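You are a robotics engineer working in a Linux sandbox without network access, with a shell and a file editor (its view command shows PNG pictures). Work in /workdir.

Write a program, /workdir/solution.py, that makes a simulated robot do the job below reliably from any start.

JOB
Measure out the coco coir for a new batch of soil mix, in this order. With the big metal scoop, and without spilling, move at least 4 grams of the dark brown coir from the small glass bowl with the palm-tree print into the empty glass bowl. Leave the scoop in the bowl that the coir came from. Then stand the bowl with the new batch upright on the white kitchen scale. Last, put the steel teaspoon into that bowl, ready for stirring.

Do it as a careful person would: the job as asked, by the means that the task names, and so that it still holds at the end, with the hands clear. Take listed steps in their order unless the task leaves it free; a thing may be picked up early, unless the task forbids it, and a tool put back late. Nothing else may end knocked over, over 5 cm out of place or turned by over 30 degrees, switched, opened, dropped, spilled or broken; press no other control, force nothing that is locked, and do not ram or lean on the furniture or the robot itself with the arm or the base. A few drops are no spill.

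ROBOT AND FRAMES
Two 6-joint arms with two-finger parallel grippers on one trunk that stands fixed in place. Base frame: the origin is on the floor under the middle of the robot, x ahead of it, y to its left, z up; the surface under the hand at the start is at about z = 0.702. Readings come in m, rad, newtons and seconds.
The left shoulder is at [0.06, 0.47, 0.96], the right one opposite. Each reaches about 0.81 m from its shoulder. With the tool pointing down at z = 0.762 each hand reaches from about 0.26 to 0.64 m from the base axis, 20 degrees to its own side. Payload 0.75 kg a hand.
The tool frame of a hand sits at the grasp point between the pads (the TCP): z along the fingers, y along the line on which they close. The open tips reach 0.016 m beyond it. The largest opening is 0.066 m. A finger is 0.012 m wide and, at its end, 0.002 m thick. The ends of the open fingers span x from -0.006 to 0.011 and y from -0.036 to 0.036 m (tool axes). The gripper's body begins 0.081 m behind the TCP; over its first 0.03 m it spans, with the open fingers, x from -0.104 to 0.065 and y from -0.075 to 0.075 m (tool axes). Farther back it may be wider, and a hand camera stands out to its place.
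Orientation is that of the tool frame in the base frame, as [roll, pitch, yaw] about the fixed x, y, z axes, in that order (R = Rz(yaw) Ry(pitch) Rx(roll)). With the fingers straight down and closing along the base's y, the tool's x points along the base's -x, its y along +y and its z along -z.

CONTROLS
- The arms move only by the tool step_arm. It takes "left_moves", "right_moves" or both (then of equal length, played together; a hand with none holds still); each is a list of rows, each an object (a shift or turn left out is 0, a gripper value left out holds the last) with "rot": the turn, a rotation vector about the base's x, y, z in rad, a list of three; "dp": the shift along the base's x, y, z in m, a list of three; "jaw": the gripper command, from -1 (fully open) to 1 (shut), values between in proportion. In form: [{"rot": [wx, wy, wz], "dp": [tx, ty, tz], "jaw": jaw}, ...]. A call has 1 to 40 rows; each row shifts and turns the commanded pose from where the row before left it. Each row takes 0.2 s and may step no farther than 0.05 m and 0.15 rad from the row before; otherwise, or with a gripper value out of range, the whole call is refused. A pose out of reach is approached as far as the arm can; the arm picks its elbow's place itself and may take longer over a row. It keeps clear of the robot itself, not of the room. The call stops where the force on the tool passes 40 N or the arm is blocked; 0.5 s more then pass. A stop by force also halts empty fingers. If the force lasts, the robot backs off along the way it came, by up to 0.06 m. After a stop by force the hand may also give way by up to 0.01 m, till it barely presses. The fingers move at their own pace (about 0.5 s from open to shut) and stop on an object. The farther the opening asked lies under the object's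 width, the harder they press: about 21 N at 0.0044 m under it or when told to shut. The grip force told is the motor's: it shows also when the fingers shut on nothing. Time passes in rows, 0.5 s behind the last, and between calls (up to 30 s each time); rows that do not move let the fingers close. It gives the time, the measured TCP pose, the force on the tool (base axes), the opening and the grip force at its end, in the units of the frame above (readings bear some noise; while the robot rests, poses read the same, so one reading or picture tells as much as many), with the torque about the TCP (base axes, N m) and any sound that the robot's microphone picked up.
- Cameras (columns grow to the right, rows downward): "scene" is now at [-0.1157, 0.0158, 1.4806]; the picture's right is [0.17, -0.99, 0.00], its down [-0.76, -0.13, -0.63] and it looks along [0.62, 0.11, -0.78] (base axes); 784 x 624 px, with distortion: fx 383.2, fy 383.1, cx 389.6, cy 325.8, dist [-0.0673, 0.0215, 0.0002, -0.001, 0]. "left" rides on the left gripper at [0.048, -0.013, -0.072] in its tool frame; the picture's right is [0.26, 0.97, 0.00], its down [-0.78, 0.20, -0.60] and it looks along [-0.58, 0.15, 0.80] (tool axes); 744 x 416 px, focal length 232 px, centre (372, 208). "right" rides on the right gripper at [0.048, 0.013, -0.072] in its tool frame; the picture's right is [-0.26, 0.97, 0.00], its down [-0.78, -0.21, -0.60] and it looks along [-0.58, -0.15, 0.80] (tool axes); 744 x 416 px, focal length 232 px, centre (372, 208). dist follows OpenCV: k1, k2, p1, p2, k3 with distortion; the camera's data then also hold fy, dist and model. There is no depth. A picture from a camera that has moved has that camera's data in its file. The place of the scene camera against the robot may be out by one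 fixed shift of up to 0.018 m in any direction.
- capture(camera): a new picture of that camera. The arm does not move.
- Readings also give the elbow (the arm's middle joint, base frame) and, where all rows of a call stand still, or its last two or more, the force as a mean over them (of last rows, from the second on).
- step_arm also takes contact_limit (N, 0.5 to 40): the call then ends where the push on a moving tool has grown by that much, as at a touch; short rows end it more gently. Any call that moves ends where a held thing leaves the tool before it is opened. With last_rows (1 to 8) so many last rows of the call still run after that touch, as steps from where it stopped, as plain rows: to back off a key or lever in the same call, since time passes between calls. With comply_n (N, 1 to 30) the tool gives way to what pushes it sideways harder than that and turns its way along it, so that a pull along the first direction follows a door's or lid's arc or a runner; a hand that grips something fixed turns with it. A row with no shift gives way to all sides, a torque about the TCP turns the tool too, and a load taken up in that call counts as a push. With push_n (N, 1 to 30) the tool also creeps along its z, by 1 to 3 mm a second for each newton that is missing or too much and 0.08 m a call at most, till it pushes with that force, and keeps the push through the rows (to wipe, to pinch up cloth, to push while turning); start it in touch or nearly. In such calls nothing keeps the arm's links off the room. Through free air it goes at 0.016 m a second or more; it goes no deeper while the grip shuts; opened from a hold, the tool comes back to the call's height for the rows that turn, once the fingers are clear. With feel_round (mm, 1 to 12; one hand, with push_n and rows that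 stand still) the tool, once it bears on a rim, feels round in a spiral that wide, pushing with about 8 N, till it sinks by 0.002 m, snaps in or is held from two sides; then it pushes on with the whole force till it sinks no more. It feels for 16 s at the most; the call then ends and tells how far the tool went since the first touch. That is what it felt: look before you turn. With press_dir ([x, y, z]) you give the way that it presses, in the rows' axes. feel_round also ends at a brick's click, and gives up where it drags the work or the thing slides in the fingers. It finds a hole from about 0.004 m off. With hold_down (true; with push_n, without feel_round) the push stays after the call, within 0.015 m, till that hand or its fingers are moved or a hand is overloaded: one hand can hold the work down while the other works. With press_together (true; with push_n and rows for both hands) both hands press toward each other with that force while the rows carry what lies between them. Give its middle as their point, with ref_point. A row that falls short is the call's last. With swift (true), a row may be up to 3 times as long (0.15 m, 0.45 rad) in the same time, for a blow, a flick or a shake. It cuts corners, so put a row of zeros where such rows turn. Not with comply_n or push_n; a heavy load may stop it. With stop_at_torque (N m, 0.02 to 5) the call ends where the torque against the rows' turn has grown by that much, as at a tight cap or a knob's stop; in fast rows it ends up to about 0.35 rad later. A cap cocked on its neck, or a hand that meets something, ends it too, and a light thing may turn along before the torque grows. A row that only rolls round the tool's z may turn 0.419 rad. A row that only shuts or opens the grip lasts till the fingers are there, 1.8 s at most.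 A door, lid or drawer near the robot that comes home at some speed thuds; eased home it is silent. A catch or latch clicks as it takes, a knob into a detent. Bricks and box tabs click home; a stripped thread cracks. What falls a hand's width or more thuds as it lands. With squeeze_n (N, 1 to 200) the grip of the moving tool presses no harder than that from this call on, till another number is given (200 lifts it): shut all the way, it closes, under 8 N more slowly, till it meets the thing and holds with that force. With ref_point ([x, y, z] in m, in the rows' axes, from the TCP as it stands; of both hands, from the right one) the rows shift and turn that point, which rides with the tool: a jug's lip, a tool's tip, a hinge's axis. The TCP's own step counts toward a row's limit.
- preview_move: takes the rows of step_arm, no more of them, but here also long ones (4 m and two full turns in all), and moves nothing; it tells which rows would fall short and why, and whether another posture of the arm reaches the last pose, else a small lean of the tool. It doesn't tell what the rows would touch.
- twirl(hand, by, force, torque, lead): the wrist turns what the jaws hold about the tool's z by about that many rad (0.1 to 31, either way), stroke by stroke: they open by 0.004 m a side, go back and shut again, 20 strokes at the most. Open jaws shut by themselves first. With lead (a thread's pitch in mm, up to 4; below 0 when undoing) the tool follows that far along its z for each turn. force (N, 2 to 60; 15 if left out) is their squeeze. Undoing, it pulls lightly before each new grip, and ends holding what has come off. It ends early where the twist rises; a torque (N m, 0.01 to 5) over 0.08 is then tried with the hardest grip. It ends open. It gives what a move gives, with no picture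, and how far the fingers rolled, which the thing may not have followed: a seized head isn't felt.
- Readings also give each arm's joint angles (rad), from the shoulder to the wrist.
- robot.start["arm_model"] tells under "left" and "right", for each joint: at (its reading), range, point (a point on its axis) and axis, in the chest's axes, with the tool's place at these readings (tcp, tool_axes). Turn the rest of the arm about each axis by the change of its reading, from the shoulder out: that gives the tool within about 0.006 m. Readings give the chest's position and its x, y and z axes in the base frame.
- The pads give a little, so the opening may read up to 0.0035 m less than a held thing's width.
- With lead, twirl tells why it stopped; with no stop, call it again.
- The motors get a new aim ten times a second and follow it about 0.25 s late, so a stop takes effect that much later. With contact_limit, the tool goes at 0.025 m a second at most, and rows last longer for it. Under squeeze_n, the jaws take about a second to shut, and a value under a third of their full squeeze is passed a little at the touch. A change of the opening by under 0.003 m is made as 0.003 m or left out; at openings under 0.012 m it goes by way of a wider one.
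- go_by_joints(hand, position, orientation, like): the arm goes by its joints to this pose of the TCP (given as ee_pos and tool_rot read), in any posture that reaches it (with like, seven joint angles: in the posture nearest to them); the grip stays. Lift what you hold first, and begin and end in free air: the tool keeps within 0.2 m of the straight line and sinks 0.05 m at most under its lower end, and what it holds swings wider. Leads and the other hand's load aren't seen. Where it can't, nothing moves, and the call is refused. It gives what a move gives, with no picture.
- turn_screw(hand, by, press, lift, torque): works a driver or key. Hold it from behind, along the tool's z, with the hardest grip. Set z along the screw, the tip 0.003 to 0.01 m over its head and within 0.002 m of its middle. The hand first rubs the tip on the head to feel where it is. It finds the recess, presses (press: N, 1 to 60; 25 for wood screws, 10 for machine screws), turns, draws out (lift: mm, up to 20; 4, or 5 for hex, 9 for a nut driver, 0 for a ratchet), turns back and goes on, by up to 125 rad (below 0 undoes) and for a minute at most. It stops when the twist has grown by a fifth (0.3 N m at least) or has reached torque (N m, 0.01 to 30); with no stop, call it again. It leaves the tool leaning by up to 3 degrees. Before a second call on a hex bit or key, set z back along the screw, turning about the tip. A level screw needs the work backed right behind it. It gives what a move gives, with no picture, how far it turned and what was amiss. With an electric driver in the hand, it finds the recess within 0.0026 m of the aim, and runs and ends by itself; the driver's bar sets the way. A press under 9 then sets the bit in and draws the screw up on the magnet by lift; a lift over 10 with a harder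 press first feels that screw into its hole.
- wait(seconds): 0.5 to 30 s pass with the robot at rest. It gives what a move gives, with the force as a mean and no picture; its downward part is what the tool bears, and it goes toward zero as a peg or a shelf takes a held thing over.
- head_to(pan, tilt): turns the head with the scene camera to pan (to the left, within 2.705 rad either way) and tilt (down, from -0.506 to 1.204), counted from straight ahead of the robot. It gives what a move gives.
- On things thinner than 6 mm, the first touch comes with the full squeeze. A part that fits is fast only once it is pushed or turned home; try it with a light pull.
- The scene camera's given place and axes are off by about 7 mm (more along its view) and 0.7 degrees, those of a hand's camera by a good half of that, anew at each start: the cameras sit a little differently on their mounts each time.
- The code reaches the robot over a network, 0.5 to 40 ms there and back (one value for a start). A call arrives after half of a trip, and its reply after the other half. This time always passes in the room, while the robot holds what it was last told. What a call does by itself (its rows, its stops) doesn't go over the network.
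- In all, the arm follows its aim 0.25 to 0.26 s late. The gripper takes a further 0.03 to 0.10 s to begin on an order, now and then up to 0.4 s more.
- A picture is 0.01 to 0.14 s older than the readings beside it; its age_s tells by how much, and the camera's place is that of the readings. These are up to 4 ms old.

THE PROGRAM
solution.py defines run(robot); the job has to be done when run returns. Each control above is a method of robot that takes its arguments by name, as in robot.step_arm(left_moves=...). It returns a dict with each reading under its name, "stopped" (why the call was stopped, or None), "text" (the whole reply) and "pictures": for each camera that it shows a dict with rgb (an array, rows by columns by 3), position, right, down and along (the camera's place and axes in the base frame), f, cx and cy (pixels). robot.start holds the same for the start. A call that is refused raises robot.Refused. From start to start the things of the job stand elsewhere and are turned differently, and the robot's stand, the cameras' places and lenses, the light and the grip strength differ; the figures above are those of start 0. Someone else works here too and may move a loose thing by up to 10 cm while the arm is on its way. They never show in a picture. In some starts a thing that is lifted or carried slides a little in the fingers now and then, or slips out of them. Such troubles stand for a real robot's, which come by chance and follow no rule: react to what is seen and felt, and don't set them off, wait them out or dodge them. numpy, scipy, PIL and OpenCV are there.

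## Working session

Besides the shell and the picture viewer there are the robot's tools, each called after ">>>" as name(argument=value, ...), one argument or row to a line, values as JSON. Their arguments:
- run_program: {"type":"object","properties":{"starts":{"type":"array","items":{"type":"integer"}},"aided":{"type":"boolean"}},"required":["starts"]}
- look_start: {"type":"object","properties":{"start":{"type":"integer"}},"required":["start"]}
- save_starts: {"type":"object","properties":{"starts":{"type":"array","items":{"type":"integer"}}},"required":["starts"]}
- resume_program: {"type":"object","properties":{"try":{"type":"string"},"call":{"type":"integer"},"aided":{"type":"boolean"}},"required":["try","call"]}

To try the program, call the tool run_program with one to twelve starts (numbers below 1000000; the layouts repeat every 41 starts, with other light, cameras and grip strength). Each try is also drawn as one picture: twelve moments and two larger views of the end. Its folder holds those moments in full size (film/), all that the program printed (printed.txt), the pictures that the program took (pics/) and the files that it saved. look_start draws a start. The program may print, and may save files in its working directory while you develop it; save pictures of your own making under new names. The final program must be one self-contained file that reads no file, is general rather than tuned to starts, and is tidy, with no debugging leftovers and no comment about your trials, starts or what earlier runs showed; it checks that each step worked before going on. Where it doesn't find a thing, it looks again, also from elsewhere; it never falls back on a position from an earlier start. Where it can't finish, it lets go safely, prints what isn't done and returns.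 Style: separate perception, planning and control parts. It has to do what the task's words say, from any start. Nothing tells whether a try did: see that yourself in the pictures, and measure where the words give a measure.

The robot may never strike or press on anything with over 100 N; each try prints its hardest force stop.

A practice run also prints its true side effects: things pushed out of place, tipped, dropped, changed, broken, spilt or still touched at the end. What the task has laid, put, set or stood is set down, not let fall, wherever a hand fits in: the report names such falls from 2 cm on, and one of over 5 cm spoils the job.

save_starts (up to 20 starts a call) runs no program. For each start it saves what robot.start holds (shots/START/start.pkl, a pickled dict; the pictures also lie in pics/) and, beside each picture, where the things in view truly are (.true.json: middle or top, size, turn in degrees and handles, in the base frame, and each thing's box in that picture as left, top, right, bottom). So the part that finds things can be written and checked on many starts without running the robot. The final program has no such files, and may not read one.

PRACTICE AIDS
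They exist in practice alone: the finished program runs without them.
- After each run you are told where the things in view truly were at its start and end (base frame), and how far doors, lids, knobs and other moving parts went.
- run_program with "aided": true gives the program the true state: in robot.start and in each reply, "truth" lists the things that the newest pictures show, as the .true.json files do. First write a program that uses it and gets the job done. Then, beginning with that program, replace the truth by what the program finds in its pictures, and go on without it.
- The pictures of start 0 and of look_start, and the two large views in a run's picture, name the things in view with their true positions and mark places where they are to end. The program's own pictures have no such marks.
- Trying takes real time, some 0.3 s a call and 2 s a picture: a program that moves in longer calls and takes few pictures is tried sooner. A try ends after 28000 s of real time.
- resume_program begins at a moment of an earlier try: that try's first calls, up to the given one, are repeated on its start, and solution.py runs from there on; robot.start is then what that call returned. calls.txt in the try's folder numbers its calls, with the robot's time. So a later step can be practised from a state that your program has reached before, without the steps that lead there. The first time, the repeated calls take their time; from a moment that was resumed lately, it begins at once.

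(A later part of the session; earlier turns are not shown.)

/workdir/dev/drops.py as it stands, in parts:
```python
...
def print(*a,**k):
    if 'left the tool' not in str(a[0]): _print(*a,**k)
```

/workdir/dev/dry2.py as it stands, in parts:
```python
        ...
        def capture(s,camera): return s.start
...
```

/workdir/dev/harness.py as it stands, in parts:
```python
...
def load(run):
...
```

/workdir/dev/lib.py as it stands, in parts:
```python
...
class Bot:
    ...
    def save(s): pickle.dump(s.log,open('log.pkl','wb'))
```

```bash
cd /workdir && cat src/60_job.py
```

```text
# =============================================================================
# The job
# =============================================================================

SIGHT = {SCOOP: 0.24, SPOON: 0.22, COIR_BOWL: 0.25, BATCH_BOWL: 0.27, SCALE: 0.32}
GRIPPED = {SCOOP: (0.009, 0.026), BATCH_BOWL: (0.001, 0.012), SPOON: (0.001, 0.012)}
GRAMS_ASKED = 4.0
SURPLUS = 1.22
NUDGE = 0.009
MOST_LEEWAY = 0.008
LOOSE_TURN = 0.45
MOST_RETAKES = 5
MOST_REPEATS = 4
ROUNDS = 16


class Worker:
    """One arm with its planner: it travels, looks, grips, carries and lets go."""

    def __init__(self, rig, side, other_side, world):
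        self.rig, self.arm, self.world = rig, rig.arms[side], world
        self.plan = Planner(self.arm, rig.arms[other_side], world)
        self.mate = self.held = self.hold = self.meant_hold = self.origin = None

    def park(self):
        if self.held is None and np.abs(self.arm.target() - PARKED).max() > 0.25:
            self.arm.glide(self.plan.route(PARKED))

    def travel(self, tool):
        """Go to a pose by a free way."""
        self.mate.park()
        load = None if self.held is None else carried(self.held, self.hold)
        self.arm.glide(self.plan.route(self.arm.inverse(tool), load, (self.held,)))
        self.note_load()

    def slide(self, tools, step=0.012, turn=0.07, **options):
        """Go straight from pose to pose."""
        self.mate.park()
        path = self.arm.inverse(in_steps(Pose.chain(self.arm.forward(self.arm.target()), tools), step, turn))
        if self.arm.room(path[1:]).min() < -0.1 or np.abs(np.diff(path, axis=0)).max() > 0.8:
            raise Trouble(f"the {self.arm.side} arm can't follow its way")
        self.arm.follow(path[1:], **options)
        self.note_load()

    def carry(self, poses, step=0.012, turn=0.07):
        self.slide(poses @ self.hold, step, turn)

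    def grips(self):
        """Whether the fingers stand as far apart as the held thing is thick; the pan's wall is too thin to tell."""
        if self.held is SCOOP and self.meant_hold.p[0] > 0:
            return self.arm.opening() <= 0.008 and not self.arm.emptied
        least, most = GRIPPED[self.held]
        if self.held is SPOON and on_spoon_bowl(self.meant_hold):
            most = 0.042
        return least <= self.arm.opening() <= most

    def note_load(self):
        if self.held is not None:
            self.world.poses[self.held] = self.arm.pose() @ self.hold.inv()
            if not self.grips():
                raise Trouble(f"the {self.held.name} isn't in the fingers")

    def look(self, slack=0.002):
        """A picture by the hand's camera; with little slack, what it shows is placed as this hand sees it."""
        view = self.rig.look(self.arm.side)
        view.slack[:2] = slack
        return view

    def release(self):
        shape, self.held = self.held, None
        self.arm.grip(max(0.8 * GAPE, self.arm.opening() + 0.012))
        self.slide(closing_in(shape, self.arm.forward(self.arm.target()))[0])

    def shift(self, way):
        """Move the held utensil along a way and let go. After a mishap it is taken back, if it is still gripped."""
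        try:
            self.carry(way[1:-1])
            self.arm.settle()
            self.carry(way[-1], 0.008)
        except Trouble:
            with suppress(Trouble):
                self.note_load()
                self.carry(way[1::-1], 0.008)
            raise
        finally:
            self.release()

    def withdraw(self):
        """After a mishap: let go of what isn't gripped any more, and rise clear of the work."""
        if self.held is not None:
            self.world.poses[self.held] = self.arm.pose() @ self.hold.inv()
            if not self.grips():
                self.world.lost_at.setdefault(self.held, self.world.poses[self.held])
                self.held = None
        if self.held is None and self.arm.opening() < 0.7 * GAPE:
            self.arm.grip(GAPE)
        tool = self.arm.pose()
        lowest = tool.p if self.held is None else (tool @ self.hold.inv()).apply(self.held.MIDDLE)
        if lowest[2] < TABLE + 0.12 and self.held is not BATCH_BOWL:
            clear = tool if self.held else tool.shifted(-0.02 * tool.R[:, 2])
            self.slide(Pose.chain(clear, clear.shifted(UP * min(TABLE + 0.13 - lowest[2], 0.08))))
            self.arm.settle()

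    def put_back(self):
        """Set the held thing down where it was taken from."""
        self.travel(self.origin.shifted(UP * 0.04) @ self.hold)
        self.carry(self.origin, 0.005)
        self.release()


class Job:
    """The steps in their order. Each looks first, tells whether its result is there, and else works toward it."""

    def __init__(self, robot):
        self.rig, self.world = Rig(robot), World()
        self.poses = self.world.poses
        self.right, self.left = self.workers = [Worker(self.rig, *sides, self.world) for sides in (SIDES, SIDES[::-1])]
        self.right.mate, self.left.mate = self.left, self.right
        self.sweeps = self.loads = 0
        self.retakes = {SCOOP: 0, SPOON: 0}

    # ---- Looking

    def sweep(self):
        """Pictures of the whole table by the free hands and the head; each time from other places."""
        postures = SURVEY_POSTURES + np.array([0.12, -0.1, 0, 0, 0, 0.5]) * np.sin(2.0 * self.sweeps)
        self.sweeps += 1
        views = []
        for worker in self.workers:
            worker.mate.park()
            for joints in postures[worker.plan.tightness(postures, FULL_OPENING, None, ())[0] > 0.02]:
                if not worker.held:
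                    worker.arm.glide(worker.plan.route(joints), 0.045, 0.14)
                    views.append(worker.look())
            worker.park()
        return views + [self.rig.look("scene")]

    def survey(self):
        """Look over the table from many sides, calibrate by that, and find the things."""
        for arm in self.rig.arms.values():
            arm.glide([PARKED], 0.045, 0.14)
        self.rig.aim_head(0.0, 0.85)
        views = self.sweep()
        calibrate(self.rig, views)
        self.poses.clear()
        for shape in (SCALE, BATCH_BOWL, COIR_BOWL, SCOOP, SPOON):
            pose = find(shape, self.poses, views)
            if pose is None:
                raise Trouble(f"the {shape.name} can't be found")
            self.poses[shape] = pose
        self.world.clutter = Clutter(self.poses, views)
        return True

    def observe(self, shape, farther=0.0, toward=None, earlier=()):
        """A picture of a thing by a free hand's camera, from another side than the earlier ones."""
        points, eyes = self.poses[shape].apply(shape.outline(UP)[0][::4]), [view.pose.p for view in earlier]
        options = [(*worker.plan.view(points, SIGHT[shape] + farther, toward, eyes), worker)
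                   for worker in self.workers if not worker.held]
        best, = cheapest(np.array([option[0] for option in options]), "no camera can get a view")
        _, tool, worker = options[best]
        worker.travel(tool)
        if worker.arm.opening() < FULL_OPENING - 0.005:
            worker.arm.grip(FULL_OPENING)
        return worker.look()

    def note(self, shape, views):
        """Note where the pictures show a resting thing. Tells whether they show it."""
        pose = locate(shape, self.poses, views)
        if pose is not None:
            self.poses[shape] = pose
        return pose is not None

    def search(self, shape):
        """Look for a lost thing all over the table."""
        pose = find(shape, self.poses, self.sweep())
        if pose is not None:
            self.poses[shape] = pose

    def inspect(self, shape):
        """Look at a resting thing from close by; from farther off and then all over the table if it isn't found."""
        views = []
        for farther in (0.0, 0.0, 0.08, 0.08, 0.15, 0.15):
            views.append(self.observe(shape, farther, earlier=views))
            if len(views) > 1:
                latest = views[-3:] + [self.rig.look("scene")]
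                if self.note(shape, latest):
                    return latest
        self.search(shape)
        raise Trouble(f"the {shape.name} isn't where it was last seen")

    def stayed(self, shape, views):
        """Whether a thing is about where it was last seen."""
        before = self.poses[shape]
        if not self.note(shape, views):
            self.inspect(shape)
        after = self.poses[shape]
        return before.gap(after)[0] < 0.012 and before.R[:, 0] @ after.R[:, 0] > np.cos(0.2)

    def check_hold(self, worker, target):
        """Measure how the held thing sits in the fingers. Returns pictures of the target beside it."""
        shape, pose = worker.held, self.poses[worker.held]
        aside = np.cross(UP, pose.R[:, 0]) if shape is SCOOP else np.zeros(3)
        aside *= np.sign(aside @ (pose.p - worker.mate.arm.kin.shoulder))
        sides = []
        for _ in range(2):
            for thing, toward in ((shape, aside - UP), (target, None)):
                with suppress(NoWay):
                    sides.append(self.observe(thing, toward=toward, earlier=sides))
            worker.mate.park()
            views = sides + [worker.look(0.0005), self.rig.look("scene")]
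            pose = worker.arm.pose() @ worker.hold.inv()
            pose = pose if shape is SPOON else in_hand(shape, pose, worker.arm.pose(), views)
            if pose:
                break
        else:
            raise Trouble(f"the {shape.name} isn't seen in the hand")
        before, worker.hold = worker.hold, pose.inv() @ worker.arm.pose()
        worker.note_load()
        if shape is SCOOP:
            if before.gap(worker.hold)[1] > LOOSE_TURN and self.retakes[SCOOP] < MOST_RETAKES:
                self.rest_scoop()
            for view in views:
                view.hide(pose.apply(shape.hull))
        return views

    def laid_in(self, shape, bowl):
        """Whether a utensil lies in the bowl. One that fell in is taken up and laid anew, if a few tries do it."""
        pose = self.poses[shape]
        if not holds_tip(bowl, self.poses[bowl], shape, pose):
            return False
        fall = (self.world.lost_at.get(shape, pose).apply(shape.MIDDLE) - pose.apply(shape.MIDDLE))[2]
        self.retakes[shape] += fall > 0.02
        return fall <= 0.02 or self.retakes[shape] > MOST_RETAKES

    def grams_in_batch(self):
        view = self.observe(BATCH_BOWL)
        view.hide(self.poses[SCOOP].apply(SCOOP.hull))
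        self.stayed(BATCH_BOWL, [view, self.rig.look("scene")])
        return coir_grams(self.poses[BATCH_BOWL], view)

    # ---- Handling

    def grasp(self, worker, shape, hold, askew=Pose()):
        """Close in on a thing and grip it, unless it has been moved meanwhile."""
        gape = gape_for(shape, hold, askew)
        ahead = np.array([NUDGE * (shape is SCOOP and on_neck(hold)), 0, 0])
        landing = askew @ hold.shifted(-ahead)
        self.world.failed_grips.append(self.poses[shape] @ askew @ hold)
        worker.arm.grip(gape)
        worker.travel(closing_in(shape, self.poses[shape] @ landing, gape)[0])
        hovering = worker.arm.target()
        stayed = self.stayed(shape, [worker.look(0.0003), self.rig.look("scene")])
        if not stayed or (hovering != worker.arm.target()).any():
            raise Trouble(f"the {shape.name} isn't where it was")
        course = closing_in(shape, self.poses[shape] @ landing, gape)
        worker.slide(course[1])
        worker.arm.settle()
        worker.slide(course[2], 0.008, contact_limit=36)
        if ahead.any():
            worker.arm.grip(0.7 * gape)
            worker.slide(course[2].shifted(self.poses[shape].R @ ahead * 1.3), 0.006)
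        worker.arm.grip(0.0)
        worker.origin = self.poses[shape] @ askew
        worker.held, worker.hold, worker.meant_hold = shape, worker.origin.inv() @ worker.arm.pose(), hold
        worker.note_load()
        self.world.failed_grips.pop()
        self.world.lost_at.pop(shape, None)

    def take(self, workers, shape, use_of):
        """Pick up a utensil with a hold that serves for its use, or else lay it where such a hold can be had."""
        side, hold, askew, way = plan_pick([worker.plan for worker in workers], shape, use_of)
        worker = self.workers[SIDES.index(side)]
        self.grasp(worker, shape, hold, askew)
        if way is None:
            worker.slide(worker.plan.rising(carried(shape, worker.hold), (shape, worker.mate.arm)))
        else:
            worker.shift(way)

    def line_up(self, worker, target, approach):
        """Approach a target till it and the hold are seen to be as planned. Returns the rest of the way."""
        self.note(target, self.check_hold(worker, target))
        for _ in range(4):
            way = approach()
            hold, way = worker.hold, self.poses[target].inv() @ way
            if self.stayed(target, self.check_hold(worker, target)) and hold.gap(worker.hold)[1] < 0.12:
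                way = self.poses[target] @ way
                worker.carry(way[0], 0.008, 0.04)
                worker.arm.settle()
                return way[1:]
        raise Trouble(f"the {worker.held.name} can't be lined up with the {target.name}")

    def poise(self, ways_of):
        """Bring the scoop to the start of its best way at a bowl; once it has been in one, it is kept level."""
        worker = self.right
        ways, cost = ways_of(worker.hold)
        if self.world.scoop_over_bowls() and worker.origin.p[2] > TABLE + 0.04:
            ferry, way = worker.plan.joining(ways, cost, worker.hold)
            worker.carry(ferry, 0.008, 0.04)
        else:
            way = ways[cheapest(cost, "the scoop can't be brought over the bowl")]
            worker.travel(way[0] @ worker.hold)
        return way

    def move_load(self):
        """One stroke through the coir, one pour, and back over the coir bowl."""
        worker = self.right
        stroke = self.line_up(worker, COIR_BOWL, partial(self.poise, worker.plan.strokes))
        dip, dig, rise = stroke[:5], stroke[5:11], stroke[11:]
        worker.carry(dip, 0.01, 0.07)
        worker.origin = dig[-1]
        worker.carry(Pose.chain(dig, rise), 0.005, 0.04)
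        pour = self.line_up(worker, BATCH_BOWL, partial(self.poise, worker.plan.pours))
        poised = self.poses[SCOOP]
        self.loads += 1
        worker.carry(pour, 0.006, 0.05)
        self.rig.robot.wait(seconds=1.0)
        worker.carry(Pose.chain(pour[::-1], poised), 0.012, 0.1)
        self.check_hold(worker, BATCH_BOWL)
        self.poise(worker.plan.beddings)

    def lay_scoop(self, next_hold=None):
        """Lay the held scoop into the coir bowl."""
        worker = self.right
        beddings = partial(worker.plan.beddings, next_hold=next_hold)
        worker.carry(self.line_up(worker, COIR_BOWL, partial(self.poise, beddings)), 0.007, 0.06)
        worker.release()

    def rest_scoop(self):
        """A scoop that swings in the fingers would catch on the rims: leave it in the bowl that it hangs over."""
        worker = self.right
        for bowl in (COIR_BOWL, BATCH_BOWL):
            if np.linalg.norm((self.poses[SCOOP].apply(SCOOP.LOAD) - self.poses[bowl].p)[:2]) < bowl.radius:
                self.retakes[SCOOP] += 1
                worker.carry(worker.plan.sinking(bowl, worker.hold), 0.006, 0.06)
                worker.release()
                raise Trouble("the scoop has come loose in the fingers")

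    def bring_bowl(self):
        """Carry the batch bowl, upright, to just over the scale's pan."""
        worker, held = self.left, self.poses[BATCH_BOWL]
        upright = Pose(held.p, rot_z(bearing(held.R[:, 0])))
        ways, cost = worker.plan.bowl_ways(BATCH_BOWL, upright, worker.hold, self.poses[SCALE].apply(SCALE.PAN))
        way = ways[cheapest(cost, "the batch bowl can't be brought to the scale")]
        worker.carry(way[1:-1])
        return way[-2:]

    def bring_spoon(self, worker):
        ways, cost = worker.plan.spoon_ways(worker.hold)
        way = ways[cheapest(cost, "the teaspoon can't be brought into the batch bowl")]
        worker.travel(way[0] @ worker.hold)
        return way

    # ---- The steps

    def fill(self):
        aside = np.linalg.norm((self.poses[SCOOP].apply(SCOOP.LOAD) - self.poses[BATCH_BOWL].p)[:2])
        if self.loads and aside > BATCH_BOWL.radius and self.grams_in_batch() > GRAMS_ASKED * SURPLUS:
            return True
        if not self.right.held:
            self.inspect(SCOOP)
            self.take([self.right], SCOOP, Planner.scoop_use)
        if self.right.held:
            try:
                self.move_load()
            except NoWay:
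                self.lay_scoop(self.right.meant_hold)
        return False

    def leave_scoop(self):
        worker = self.right
        if not worker.held:
            self.note(COIR_BOWL, self.inspect(SCOOP))
            if self.laid_in(SCOOP, COIR_BOWL):
                return True
            self.take([worker], SCOOP, Planner.scoop_use)
        if worker.held:
            self.lay_scoop()
        return False

    def weigh(self):
        worker = self.left
        if not worker.held:
            self.stayed(SCALE, self.inspect(BATCH_BOWL))
            pan = self.poses[SCALE].apply(SCALE.PAN)
            if np.linalg.norm(self.poses[BATCH_BOWL].p - pan) < 0.025:
                return True
            self.grasp(worker, BATCH_BOWL, worker.plan.bowl_grip(BATCH_BOWL, pan))
            worker.carry(worker.origin.shifted(UP * 0.045), 0.008)
            worker.arm.settle()
        standing = self.line_up(worker, SCALE, self.bring_bowl)[-1]
        worker.carry(standing.shifted(UP * -0.008), 0.004)
        worker.release()
        return False

    def add_spoon(self):
        if not any(worker.held for worker in self.workers):
            self.note(BATCH_BOWL, self.inspect(SPOON))
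            if self.laid_in(SPOON, BATCH_BOWL):
                return True
            self.take(self.workers, SPOON, Planner.spoon_use)
        for worker in self.workers:
            if worker.held:
                worker.carry(self.line_up(worker, BATCH_BOWL, partial(self.bring_spoon, worker)), 0.008)
                worker.release()
        return False

    def attempt(self, action):
        """The action's result, or the trouble that it ran into."""
        try:
            return action()
        except (Trouble, self.rig.robot.Refused) as trouble:
            return trouble

    def achieve(self, step):
        """Work at a step till its result is seen. Returns what kept it from being done, if anything.

        Where the same setback keeps coming, what is held is put back, to be taken up anew.
        """
        problem, repeats, self.world.leeway = "its result isn't seen", 0, 0.0
        for _ in range(ROUNDS):
            outcome = self.attempt(step)
            if outcome is True:
                return None
            if isinstance(outcome, NoWay):
                self.world.leeway = min(self.world.leeway + 0.002, MOST_LEEWAY)
            if outcome:
                repeats = repeats + 1 if str(outcome) == str(problem) else 1
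                problem = outcome
                print(f"Setback: {problem}.")
                for worker in self.workers:
                    self.attempt(worker.withdraw)
                    if worker.held and repeats % MOST_REPEATS == 0:
                        self.attempt(worker.put_back)
        return problem

    def work(self):
        steps = [("finding the things", self.survey), ("moving the coir into the empty bowl", self.fill),
                 ("leaving the scoop in the coir bowl", self.leave_scoop),
                 ("standing the batch on the scale", self.weigh), ("putting the teaspoon in", self.add_spoon)]
        for k, (_, step) in enumerate(steps):
            problem = self.achieve(step)
            if problem:
                print(f"Stopped, since {problem}. Not done: {'; '.join(name for name, _ in steps[k:])}.")
                break
        if self.right.held is SCOOP and self.world.scoop_over_bowls():
            self.attempt(self.lay_scoop)
        for worker in self.workers:
            if worker.held:
                self.attempt(worker.put_back)
            self.attempt(worker.park)


def run(robot):
    Job(robot).work()
```

```bash
cd /workdir && cp solution.py dev/final_0445.py && cat > solution.py <<'EOF'
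def run(robot):
    print(robot.start["text"][:1500])
    robot.capture(camera="scene")
    robot.capture(camera="right")
    robot.capture(camera="left")
EOF
cat dev/z5.py; ls runs/061_start472/pics | tail -80 | tr '\n' ' '
```

```text
from lay import *
import glob
rig,w,T=layout(21); arm=rig.arms['right']
for f in sorted(glob.glob(sys.argv[1]+'/pics/*_right.json')):
    j=json.load(open(f))
    cam=Pose(j['position'],np.array([j['right'],j['down'],j['along']]).T)
    tool=cam@arm.camera.pose.inv(); q=arm.kin.inverse(tool); e,wr,_=arm.kin.links(q)
    print(f.split('/')[-1],q.round(2),'tcp',tool.p.round(3),'wrist',wr.round(3))
281_right.json 281_right.png 284_right.json 284_right.png 285_scene.json 285_scene.png 288_right.json 288_right.png 292_left.json 292_left.png 293_scene.json 293_scene.png 297_left.json 297_left.png 298_scene.json 298_scene.png 307_right.json 307_right.png 310_right.json 310_right.png 313_left.json 313_left.png 314_scene.json 314_scene.png 318_right.json 318_right.png 321_right.json 321_right.png 324_left.json 324_left.png 325_scene.json 325_scene.png 334_left.json 334_left.png 337_left.json 337_left.png 338_scene.json 338_scene.png 341_left.json 341_left.png 344_left.json 344_left.png 345_scene.json 345_scene.png 349_left.json 349_left.png 350_scene.json 350_scene.png 356_left.json 356_left.png 359_left.json 359_left.png 360_scene.json 360_scene.png 364_left.json 364_left.png 365_scene.json 365_scene.png 373_right.json 373_right.png 377_right.json 377_right.png 382_left.json 382_left.png 383_scene.json 383_scene.png 387_right.json 387_right.png 391_right.json 391_right.png 394_left.json 394_left.png 395_scene.json 395_scene.png 404_left.json 404_left.png 407_left.json 407_left.png 408_scene.json 408_scene.png 
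```

>>> resume_program(
  try="061_start472",
  call=136,
)

```text
start 472: the program ran to its end; ended at 277 s after 3 calls; force stops 1, the hardest at 40 N; side effects: scoop is still touched; picture: runs/062_start472/film.png
truly, at the start (base frame, m): flour scoop middle [0.25, -0.157, 0.723], turned -4.0 degrees; small palm-print bowl middle [0.46, -0.07, 0.738], turned -90.0 degrees; medium palm-print bowl middle [0.37, 0.1, 0.742], turned -90.0 degrees; kitchen scale pan top [0.338, 0.29, 0.72], turned -90.0 degrees; teaspoon middle [0.581, 0.134, 0.709], turned 22.0 degrees; kitchen scale middle [0.32, 0.29, 0.711], turned -90.0 degrees; kitchen scale tare button middle [0.234, 0.235, 0.721], slid to -0.0 (shut 0.0, open 0.002); small nursery pot middle [0.495, -0.27, 0.744], turned -90.0 degrees; small flamingo bowl middle [0.61, 0.345, 0.738], turned -35.0 degrees; plain glass tumbler middle [0.515, 0.475, 0.745], turned -20.0 degrees; potted climbing plant middle [0.69, -0.22, 0.815], turned -90.0 degrees
truly, at the end (base frame, m): flour scoop middle [0.313, 0.136, 0.813], turned 147.0 degrees; small palm-print bowl middle [0.46, -0.07, 0.738], turned -90.0 degrees; medium palm-print bowl middle [0.37, 0.1, 0.742], turned -90.0 degrees; kitchen scale pan top [0.338, 0.29, 0.72], turned -90.0 degrees; teaspoon middle [0.581, 0.134, 0.709], turned 22.0 degrees; kitchen scale tare button middle [0.234, 0.235, 0.721], slid to -0.0 (shut 0.0, open 0.002); kitchen scale middle [0.32, 0.29, 0.711], turned -90.0 degrees; small flamingo bowl middle [0.61, 0.345, 0.738], turned -35.0 degrees; plain glass tumbler middle [0.515, 0.475, 0.745], turned -20.0 degrees
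truly, parts that move: kitchen scale tare button slides from 0 (shut) to 2 (open) mm: -0 at the start, -0 to -0 on the way, -0 at the end
clock: 276.8
left_ee_pos: [0.3234, 0.5149, 1.0756]
left_tool_rot: [3.103, 0.086, -2.992]
left_contact_force: [4.1, -1.0, 2.8]
left_ft_torque: [0.01, 0.29, 0.04]
left_opening: 0.0659
left_gripper_force: 0.1
left_joint angles: [-0.14, -0.36, 0.0, 1.888, -0.038, 1.529, 0.012]
left_elbow: [0.0111, 0.4628, 1.2619]
right_ee_pos: [0.2919, 0.1459, 0.831]
right_tool_rot: [2.671, -0.04, 2.164]
right_contact_force: [-6.8, -25.8, -0.3]
right_ft_torque: [0.38, 0.08, 0.05]
right_opening: 0.0152
right_gripper_force: 33.3
right_joint angles: [1.292, 1.026, 0.0, 0.731, -0.316, 1.012, 2.395]
right_elbow: [0.139, -0.194, 1.0651]
right joints allow a turn about the tool's z of: [0.524, -5.411]
chest position: [-0.0001, 0.0, 0.96]
chest axes: [[1.0, 0.0, 0.0], [0.0, 1.0, 0.0], [0.0, 0.0, 1.0]]
head pan, tilt: [0.0, 0.85]
stops so far: 1, the hardest at 40 N
stopped in row 12 (right hand): the force on the tool passed its limit at 40 N (the readings are from after the stop); the commanded pose is now the measured one
```

```bash
cd /workdir && cp dev/final_0445.py solution.py; ls runs/062_start472/pics runs/062_start472/film; grep -n "PLATE" src/*.py; cat dev/mont.py; sed -n 1,200p src/10_geometry.py | grep -n "class Kinematics" 
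```

```text
runs/062_start472/film:
00_0s.png
01_19s.png
02_32s.png
03_52s.png
04_73s.png
05_86s.png
06_137s.png
07_155s.png
08_192s.png
09_232s.png
10_261s.png
11_277s.png

runs/062_start472/pics:
165_scene.json
165_scene.png
166_right.json
166_right.png
167_left.json
167_left.png
src/10_geometry.py:25:PLATE = np.array([[-0.5, -0.7, 0.765], [0.185, 0.7, 0.832]])
src/10_geometry.py:245:        for z in PLATE[:, 2]:
src/10_geometry.py:247:            hit |= (reach > 0) & (self.pose.p[0] + reach * rays[:, 0] < PLATE[1, 0] + 0.004)
src/50_planning.py:32:        nearest = box_distance(points, *PLATE) - 0.008
src/50_planning.py:317:        free = (self.world.distance(points, (shape,)).min(-1) > 0.025) & (points[..., 0].min(-1) > PLATE[1, 0] + 0.03)
import sys, cv2, numpy as np
def montage(ims, cols, out, scale=1.0, labels=None):
    ims=[cv2.resize(i,None,fx=scale,fy=scale,interpolation=cv2.INTER_AREA if scale<1 else cv2.INTER_CUBIC) if scale!=1 else i.copy() for i in ims]
    h=max(i.shape[0] for i in ims); w=max(i.shape[1] for i in ims)
    rows=(len(ims)+cols-1)//cols
    M=np.zeros((rows*h,cols*w,3),np.uint8)
    for k,i in enumerate(ims):
        if i.ndim==2: i=cv2.cvtColor(i,cv2.COLOR_GRAY2BGR)
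        if labels is not None: cv2.putText(i,str(labels[k]),(3,14),0,0.5,(0,255,255),1)
        M[(k//cols)*h:(k//cols)*h+i.shape[0],(k%cols)*w:(k%cols)*w+i.shape[1]]=i
    cv2.imwrite(out,M)
if __name__=='__main__':
    out,cols,scale=sys.argv[1],int(sys.argv[2]),float(sys.argv[3])
    montage([cv2.imread(f) for f in sys.argv[4:]],cols,out,scale,[f.split('/')[-1] for f in sys.argv[4:]])
148:class Kinematics:
```

View /workdir/runs/062_start472/film.png

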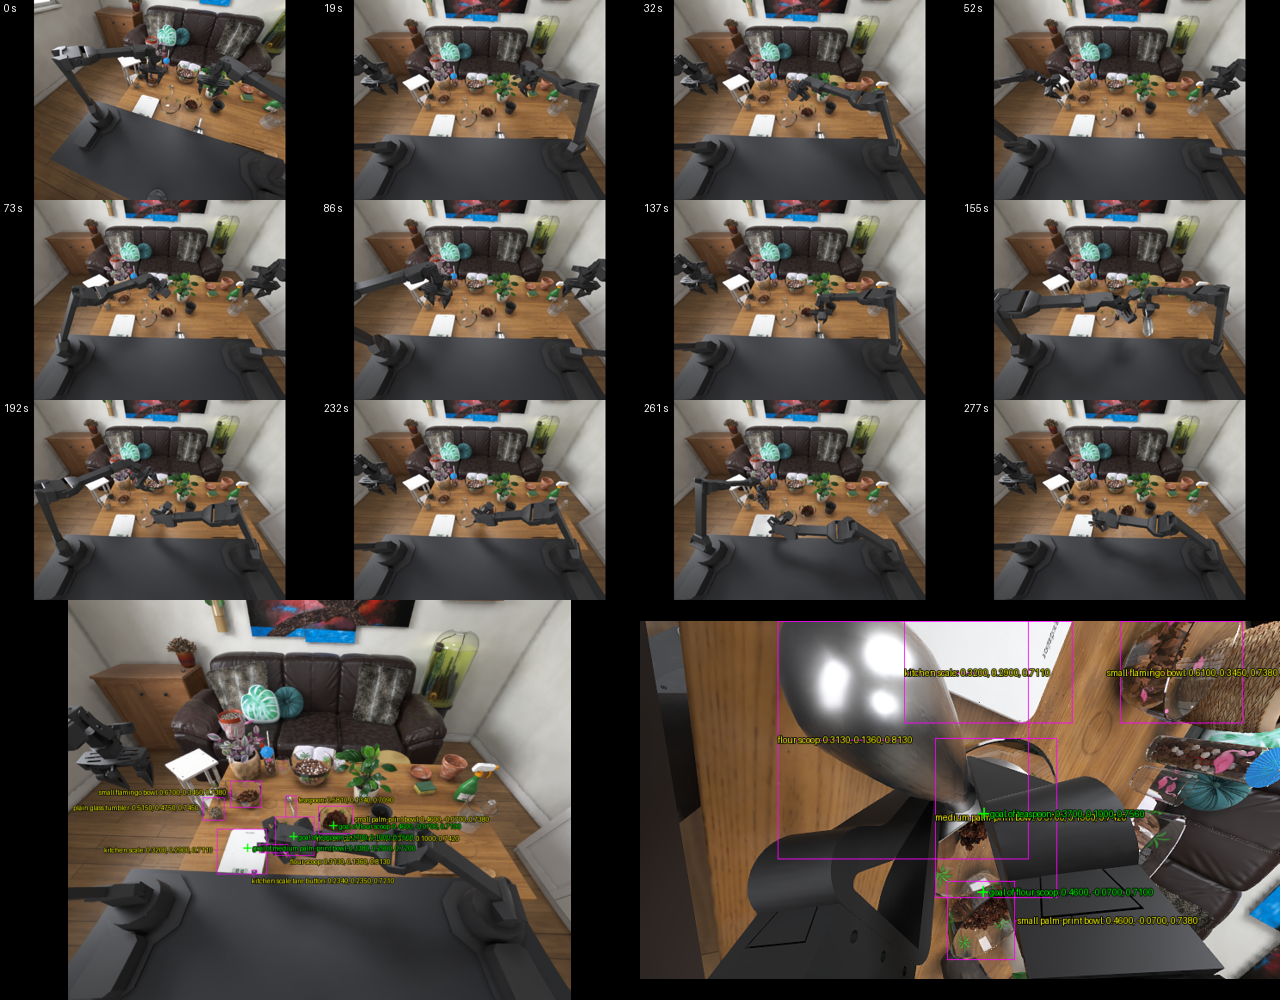

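```bash
cd /workdir && sed -n 1,40p src/10_geometry.py; sed -n 148,215p src/10_geometry.py; cat dev/harness.py; cat dev/lay.py; python3 - <<'EOF'
import pickle,glob
f=sorted(glob.glob('/workdir/shots/*/start.pkl'))[0]
s=pickle.load(open(f,'rb'))
for j in s['arm_model']['right']['joints'] if isinstance(s['arm_model']['right'],dict) and 'joints' in s['arm_model']['right'] else [s['arm_model']['right']]: print(j)
EOF
```

```text
"""Measure out coco coir: scoop it into the empty bowl, leave the scoop in the
coir bowl, stand the new batch on the scale and put the teaspoon into it.

Parts: geometry, control, perception, planning, and the job that ties them together.
All lengths are in metres, all angles in radians, all poses in the base frame.
"""
from contextlib import suppress
from copy import copy
from functools import lru_cache, partial

import cv2
import numpy as np
from scipy import ndimage
from scipy.sparse.csgraph import dijkstra
from scipy.spatial.distance import cdist
from scipy.spatial.transform import Rotation

cv2.setNumThreads(1)

# =============================================================================
# Geometry
# =============================================================================

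TABLE = 0.702
PLATE = np.array([[-0.5, -0.7, 0.765], [0.185, 0.7, 0.832]])
UP = np.array([0.0, 0.0, 1.0])
SIDES = ("right", "left")


class Trouble(Exception):
    """A step that could not be done."""


class NoWay(Trouble):
    """A step for which no move can be planned."""


def unit(v):
    v = np.asarray(v, float)
    return v / np.linalg.norm(v, axis=-1, keepdims=True)
class Kinematics:
    """One arm's six joints, from the shoulder out."""

    UPPER, FORE, HAND, CRANK = 0.3059, 0.3, 0.1997, 0.1974

    def __init__(self, side, start):
        model = start["arm_model"][side]
        limits = np.delete(np.array(model["range"]), 2, axis=0)
        self.low, self.high = limits.T
        self.shoulder = np.array(start["chest position"]) + model["point"][1]
        self.sign = 1 if side == "right" else -1

    def links(self, joints):
        """The elbow's place, the wrist's place and the tool's pose."""
        q = np.moveaxis(joints, -1, 0)
        waist = rot_z(self.sign * q[0])
        fore = waist @ rot_y(q[1] + q[2])
        R = fore @ rot_z(self.sign * q[3]) @ rot_y(q[4]) @ rot_z(self.sign * q[5])
        elbow = self.shoulder + (waist @ rot_y(q[1] + self.CRANK))[..., 2] * self.UPPER
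        wrist = elbow + fore[..., 2] * self.FORE
        return elbow, wrist, Pose(wrist + R[..., 2] * self.HAND, R)

    def forward(self, joints):
        return self.links(joints)[2]

    def sag(self, q):
        """How far the joints give under the arm's own weight."""
        level, steep = np.sin(q[1] + q[2]), np.cos(q[1] + q[2])
        return np.array([0.0, 0.0156 * np.sin(q[1] + self.CRANK) + 0.0114 * level, 0.0054 * level,
                         -0.0087 * level * np.sin(q[3]) * np.sin(q[4]),
                         0.0042 * (steep * np.sin(q[4]) + level * np.cos(q[3]) * np.cos(q[4])), 0.0])

    def inverse(self, tool):
        """Joint angles with the elbow up and the wrist's bend positive; the elbow is straight if out of reach."""
        d = tool.p - tool.R[..., 2] * self.HAND - self.shoulder
        span = np.clip(np.linalg.norm(d, axis=-1), 0.02, self.UPPER + self.FORE - 1e-6)
        rise = np.arctan2(np.hypot(d[..., 0], d[..., 1]), d[..., 2])
        upper = rise - np.arccos((self.UPPER**2 + span**2 - self.FORE**2) / (2 * self.UPPER * span))
        fore = rise + np.arccos((self.FORE**2 + span**2 - self.UPPER**2) / (2 * self.FORE * span))
        M = back(rot_z(bearing(d)) @ rot_y(fore)) @ tool.R
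        return np.stack([self.sign * bearing(d), upper - self.CRANK, fore - upper + self.CRANK,
                         self.sign * np.arctan2(M[..., 1, 2], M[..., 0, 2]),
                         np.arccos(np.clip(M[..., 2, 2], -1, 1)),
                         self.sign * np.arctan2(M[..., 2, 1], -M[..., 2, 0])], -1)


class View:
    """A picture with its camera's pose and lens."""

    def __init__(self, picture, name):
        self.name = name
        self.rgb = picture["rgb"]
        u, _, vt = np.linalg.svd(np.column_stack([picture[k] for k in ("right", "down", "along")]))
        self.pose = Pose(picture["position"], u @ vt)
        self.lens = np.array([[picture["f"], 0, picture["cx"] - 0.5],
                              [0, picture.get("fy", picture["f"]), picture["cy"] - 0.5], [0, 0, 1]])
        self.dist = np.array(picture.get("dist", np.zeros(5)), float)
        self.mount, self.joints = self.pose, None
        self.free = np.ones(self.rgb.shape[:2], np.float32)
        self.slack = np.full(3, 0.002)

    def project(self, points):
        """Pixels of the points; far outside the picture for those behind the camera."""
        c = (np.asarray(points, float) - self.pose.p) @ self.pose.R
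        depth = np.maximum(c[..., 2], 1e-4)
        x, y = c[..., 0] / depth, c[..., 1] / depth
        if self.dist.any():
            k1, k2, p1, p2, k3 = self.dist

# ---------------- dev harness ----------------
import pickle as _pk, time as _time, os as _os, sys as _sys, traceback as _tb
np.set_printoptions(suppress=True,precision=3,linewidth=200)
_F=open('out.txt','w') if __name__!='sol' else _sys.stdout
def P(*a): print(*a,file=_F,flush=True)
class EndOfLog(BaseException): pass
def _pack(r):
    r=dict(r)
    if r.get('pictures'): r['pictures']={k:dict(p,rgb=cv2.imencode('.png',p['rgb'],[16,1])[1]) for k,p in r['pictures'].items()}
    return r
def _unpack(r):
    r=dict(r)
    if r.get('pictures'): r['pictures']={k:dict(p,rgb=cv2.imdecode(p['rgb'],1)) for k,p in r['pictures'].items()}
    return r
def _flat(x):
    if isinstance(x,dict): return [v for k in sorted(x) for v in _flat(x[k])]
    if isinstance(x,(list,tuple,np.ndarray)): return [v for e in x for v in _flat(e)]
    return [float(x)] if isinstance(x,(int,float)) else [hash(x)%7]
class Spy:
    """Logs calls; with replay=(run,n) answers the first n calls from that run's log."""
    def __init__(s,robot,replay=None):
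        s._r=robot; s.calls=[]; s.truth={}; s.n=0; s.queue=[]; s.warned=False
        s.Refused=robot.Refused if robot else type('Refused',(Exception,),{})
        if replay:
            D=_pk.load(open(f'/workdir/runs/{replay[0]}/log.pkl','rb')); s.start=_unpack(D['start']); s.queue=D['calls'][:replay[1]]
        else: s.start=robot.start
        s._take(s.start)
    def _take(s,r):
        for t in r.get('truth') or []: s.truth[t['name']]=t
    def __getattr__(s,name):
        def g(**kw):
            if s.queue:
                n0,kw0,p=s.queue.pop(0)
                if n0!=name: raise EndOfLog(f'diverged at {s.n+1}: {n0} vs {name}')
                a,b=_flat(kw0),_flat(kw)
                if not s.warned and (len(a)!=len(b) or np.abs(np.array(a)-b).max()>2e-4): P('replay: other arguments at call',s.n+1); s.warned=True
                r=_unpack(p)
            elif s._r is None: raise EndOfLog('end of log')
            else:
                r=getattr(s._r,name)(**kw); p=_pack(r)
            s._take(r); s.n+=1; s.calls.append((name,kw,p))
            if r.get('stopped'): P('STOPPED',s.n,r['stopped'])
            return r
        return g
VIEWS=[]
_look=Rig.look
def _spy_look(self,name,*a,**k):
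    v=_look(self,name,*a,**k); v.n=self.robot.n; v.free0=np.packbits(v.free>0.5); v.truth=dict(self.robot.truth); v.tools={s:(a.pose(),a.opening()) for s,a in self.arms.items()}; VIEWS.append(v)
    if len(VIEWS)>26: VIEWS[-27].rgb=VIEWS[-27].free=None
    return v
Rig.look=_spy_look
def dump(robot,fits=()):
    def pack(v):
        d={k:x for k,x in v.__dict__.items() if k not in('cache','pose','mount','tools','rgb')}
        d['pose']=(v.pose.p,v.pose.R); d['mount']=(v.mount.p,v.mount.R); d['tools']={s:(t.p,t.R,o) for s,(t,o) in v.tools.items()}
        d['free']=v.free0; d.pop('free0'); return d
    _pk.dump(dict(views=[pack(v) for v in VIEWS],calls=robot.calls,fits=fits,start=_pack(robot.start)),open('log.pkl','wb'))
def load(run):
    D=_pk.load(open(f'/workdir/runs/{run}/log.pkl','rb')); out=[]
    for d in D['views']:
        v=View.__new__(View); v.__dict__.update(d); v.pose=Pose(*d['pose']); v.mount=Pose(*d['mount']); v.cache={}
        v.rgb=cv2.imdecode(d['rgb'] if 'rgb' in d else D['calls'][d['n']-1][2]['pictures'][d['name']]['rgb'],1)
        v.free=np.unpackbits(d['free'])[:v.rgb[...,0].size].reshape(v.rgb.shape[:2]).astype(np.float32)
        v.tools={s:(Pose(t[0],t[1]),t[2]) for s,t in d['tools'].items()}; out.append(v)
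    return out,D
import sys,json,pickle; sys.path.insert(0,'/workdir/dev')
from sol import *
class Cyl:
    def __init__(s,r,h): s.r=r; s.h=h
    def distance(s,p):
        a=np.hypot(p[...,0],p[...,1])-s.r; b=p[...,2]-s.h
        return np.hypot(np.maximum(a,0),np.maximum(b,0))+np.minimum(np.maximum(a,b),0)
def truth(i):
    T={}
    for c in ['scene','left','right']:
        for t in json.load(open(f'/workdir/shots/{i}/pics/000_{c}.true.json'))['things']: T.setdefault(t['name'],t)
    return T
def flat(t,dyaw=0): return Pose(np.r_[t['centre'][:2],TABLE],rot_z(np.radians(t['yaw']+dyaw)))
class FakeRobot:
    def __init__(s,i): s.start=pickle.load(open(f'/workdir/shots/{i}/start.pkl','rb'))
def layout(i):
    T=truth(i); rig=Rig(FakeRobot(i)); w=World()
    if not all(n in T for n in('flour scoop','small palm-print bowl','medium palm-print bowl','kitchen scale')): return None
    w.poses[COIR_BOWL]=flat(T['small palm-print bowl'],90); w.poses[BATCH_BOWL]=flat(T['medium palm-print bowl'],90)
    w.poses[SCALE]=flat(T['kitchen scale'],90); w.poses[SCOOP]=flat(T['flour scoop'],180)@Pose([-0.02,0,0.022])
    w.poses[Cyl(0.048,0.085)]=w.poses[COIR_BOWL].shifted([0.035,-0.2,0]); w.poses[Cyl(0.14,0.226)]=w.poses[COIR_BOWL].shifted([0.23,-0.15,0])
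    w.poses[Cyl(0.072,0.073)]=w.poses[BATCH_BOWL].shifted([0.24,0.245,0]); w.poses[Cyl(0.114,0.113)]=w.poses[BATCH_BOWL].shifted([0.43,-0.055,0])
    return rig,w,T
def planners(rig,w): return [Planner(rig.arms[a],rig.arms[b],w) for a,b in (SIDES,SIDES[::-1])]
def park(rig):
    r=dict(rig.reading)
    for s,a in rig.arms.items():
        t=a.kin.forward(PARKED); r[s+'_ee_pos']=t.p; r[s+'_tool_rot']=Rotation.from_matrix(t.R).as_euler('xyz')
    rig.reading=r
    for a in rig.arms.values(): a.anchor()
def angles(h):
    z=h.R[:,2]; return f"lean {np.degrees(np.arcsin(z[0])):3.0f} roll {np.degrees(np.arctan2(z[1],-z[2])):3.0f} flip {int(h.R[0,0]<0)}"
{'at': [1.05697, 0.31782, 0.0, 1.07949, 0.00244, 1.75493, 1.05366], 'range': [[-3.05433, 3.05433], [-1.81514, 1.22173], [0.0, 0.0], [0.03491, 3.10669], [-3.05433, 3.05433], [-1.8326, 2.19911], [-3.05433, 3.05433]], 'point': [[0.06, -0.47, -0.0481], [0.06, -0.47, 0.0], [0.06, -0.47, 0.0], [0.1339, -0.3391, 0.2664], [0.2307, -0.1675, 0.3009], [0.2791, -0.0817, 0.3181], [0.2784, -0.0826, 0.2134]], 'axis': [[0.0, 0.0, 1.0], [-0.8709, 0.4915, 0.0], [0.0, 0.0, 0.0], [-0.8709, 0.4915, 0.0], [0.4841, 0.8578, 0.1725], [-0.8711, 0.4912, 0.0024], [-0.0073, -0.0082, -0.9999]], 'slides': [False, False, False, False, False, False, False], 'tcp': [0.2777, -0.0834, 0.1184], 'tool_axes': [[-1.0, -0.003, 0.0066], [-0.003, 1.0, -0.0082], [-0.0065, -0.0082, -0.9999]]}
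```

```bash
cd /workdir && export OMP_NUM_THREADS=1 OPENBLAS_NUM_THREADS=1 && ls runs/*/log.pkl | wc -l && cat > dev/z6.py <<'EOF'
import pickle,glob,numpy as np,sys
rows=[];stops=[]
for f in sorted(glob.glob('/workdir/runs/*/log.pkl')):
    try: D=pickle.load(open(f,'rb'))
    except Exception as e: continue
    run=f.split('/')[-2]
    for n,(name,kw,r) in enumerate(D['calls']):
        if name!='step_arm': continue
        for s in('right','left'):
            if s+'_moves' in kw and r.get(s+'_joint angles') is not None:
                q=np.delete(r[s+'_joint angles'],2); F=np.array(r[s+'_contact_force'])
                rows.append(np.r_[s=='right',q,F,r[s+'_ee_pos']])
                if r.get('stopped') and 'force' in r['stopped']: stops.append((run,n+1,s,q.round(2),F.round(0),np.round(r[s+'_ee_pos'],3),r['stopped'][:70]))
np.save('/workdir/dev/qf.npy',np.array(rows))
print(len(rows))
for s in stops: print(*s)
EOF
python3 dev/z6.py | tail -70
```

```text
153Traceback (most recent call last):
  File "/workdir/dev/z6.py", line 7, in <module>
    for n,(name,kw,r) in enumerate(D['calls']):
                                   ~^^^^^^^^^
TypeError: list indices must be integers or slices, not str
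```

```bash
cd /workdir && export OMP_NUM_THREADS=1 OPENBLAS_NUM_THREADS=1 && sed -i "s/^    run=f.split/    if not isinstance(D,dict) or 'calls' not in D or (D['calls'] and len(D['calls'][0])!=3): continue\n    run=f.split/" dev/z6.py && python3 dev/z6.py | tail -70
```

```text
22509
015_start1 70 right [ 0.04  0.51  2.56  1.72  0.52 -2.43] [-3. -4.  6.] [ 0.3   -0.361  0.721] stopped in row 4 (right hand): the force on the tool passed its limit 
015_start14 71 right [0.69 0.66 2.07 0.   1.08 1.51] [-1.  1.  5.] [ 0.236 -0.325  0.729] stopped in row 1 (right hand): the force on the tool passed its limit 
015_start22 264 left [ 0.64  1.15  0.86 -0.48  0.87  1.48] [ 12. -11.   1.] [0.606 0.152 0.722] stopped in row 1 (left hand): the force on the tool passed its limit a
015_start28 73 right [0.7  0.59 2.12 0.49 0.92 0.71] [-1. -0.  1.] [ 0.215 -0.243  0.735] stopped in row 1 (right hand): the force on the tool passed its limit 
015_start34 99 right [ 0.23  0.61  2.56  1.97  0.76 -2.6 ] [-2. -3.  6.] [ 0.288 -0.286  0.727] stopped in row 4 (right hand): the force on the tool passed its limit 
017_start1 88 right [0.67 0.4  2.23 0.22 0.43 2.8 ] [-3. -4.  5.] [ 0.313 -0.246  0.753] stopped in row 4 (right hand): the force on the tool passed its limit 
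017_start1 107 right [0.56 0.49 2.09 0.38 0.69 2.6 ] [ 3. -2.  8.] [ 0.32 -0.25  0.75] stopped in row 4 (right hand): the force on the tool passed its limit 
017_start1 125 right [0.57 0.49 2.08 0.38 0.69 2.61] [-0. -0.  4.] [ 0.32  -0.248  0.75 ] stopped in row 4 (right hand): the force on the tool passed its limit 
017_start1 143 right [0.57 0.49 2.09 0.4  0.68 2.62] [-7. -6.  4.] [ 0.318 -0.247  0.75 ] stopped in row 4 (right hand): the force on the tool passed its limit 
017_start1 161 right [0.58 0.49 2.09 0.39 0.68 2.63] [-2. -2.  3.] [ 0.318 -0.245  0.75 ] stopped in row 4 (right hand): the force on the tool passed its limit 
017_start1 180 right [0.58 0.49 2.09 0.41 0.67 2.64] [-8. -5.  2.] [ 0.318 -0.242  0.75 ] stopped in row 4 (right hand): the force on the tool passed its limit 
017_start1 200 right [0.58 0.43 2.22 0.62 0.44 2.44] [-2. -1.  4.] [ 0.323 -0.239  0.751] stopped in row 4 (right hand): the force on the tool passed its limit 
017_start1 220 right [0.59 0.45 2.18 0.61 0.44 2.48] [-0.  2.  0.] [ 0.329 -0.23   0.751] stopped in row 4 (right hand): the force on the tool passed its limit 
017_start1 242 right [0.61 0.46 2.16 0.6  0.44 2.53] [-0. -3.  6.] [ 0.332 -0.221  0.751] stopped in row 4 (right hand): the force on the tool passed its limit 
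017_start1 262 right [0.62 0.48 2.12 0.58 0.46 2.56] [-1. -1. -0.] [ 0.335 -0.212  0.751] stopped in row 4 (right hand): the force on the tool passed its limit 
018_start4 303 left [ 0.56  1.13  0.88  0.26  0.78 -0.82] [-2.  0. -4.] [0.585 0.1   0.726] stopped in row 3 (left hand): the force on the tool changed by as much
018_start4 325 left [0.55 1.17 0.72 0.26 0.92 2.3 ] [-5.  3. -2.] [0.592 0.095 0.742] stopped in row 4 (left hand): the force on the tool changed by as much
018_start4 371 left [0.55 1.14 0.8  0.26 0.87 2.3 ] [ 8. -5. -1.] [0.59  0.1   0.741] stopped in row 1 (left hand): the force on the tool changed by as much
018_start4 393 left [ 0.52  1.07  1.02  0.49  0.67 -1.33] [15. -8. -5.] [0.582 0.102 0.733] stopped in row 3 (left hand): the force on the tool changed by as much
018_start4 439 left [ 0.55  1.13  0.83  0.36  0.86 -1.44] [15. -9. -5.] [0.576 0.088 0.738] stopped in row 3 (left hand): the force on the tool changed by as much
027_start11 308 right [ 0.42  0.46  2.37 -0.07  0.49 -1.61] [-3.  0.  5.] [ 0.285 -0.377  0.719] stopped in row 17 (right hand): the force on the tool passed its limit
029_start11 456 left [0.68 1.1  0.88 0.29 1.11 2.09] [ 2. -3. -2.] [0.481 0.064 0.728] stopped in row 4 (left hand): the force on the tool changed by as much
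029_start5 149 right [0.56 0.83 2.26 2.48 1.5  0.04] [ 1.  2. -3.] [ 0.361 -0.135  0.813] stopped in row 27 (right hand): the force on the tool passed its limit
030_start4 144 left [ 0.55  1.12  0.91  0.27  0.75 -0.84] [ 16. -10.  -7.] [0.584 0.102 0.725] stopped in row 3 (left hand): the force on the tool changed by as much
030_start60 448 left [ 0.94  1.06  0.93 -0.07  1.16  1.28] [-4.  7. -2.] [0.402 0.024 0.73 ] stopped in row 3 (left hand): the force on the tool changed by as much
031_start54 310 left [ 0.69  1.12  0.87 -0.01  0.89  0.52] [-13.   9.   1.] [0.541 0.076 0.722] stopped in row 4 (left hand): the force on the tool changed by as much
031_start61 461 left [ 0.53  1.06  1.01  0.23  0.94 -1.09] [ 18. -11.  -2.] [0.546 0.145 0.718] stopped in row 4 (left hand): the force on the tool changed by as much
032_start39 352 left [ 0.57  1.11  0.92  0.39  0.74 -1.08] [12. -9. -4.] [0.57  0.079 0.728] stopped in row 4 (left hand): the force on the tool changed by as much
033_start101 397 left [ 1.12  1.05  0.99 -0.36  1.11 -1.57] [ 1. -2. -3.] [ 0.361 -0.007  0.731] stopped in row 3 (left hand): the force on the tool changed by as much
033_start53 336 left [ 0.74  1.12  0.85 -0.31  1.01  1.41] [-0.  1. -4.] [0.547 0.098 0.734] stopped in row 4 (left hand): the force on the tool changed by as much
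```

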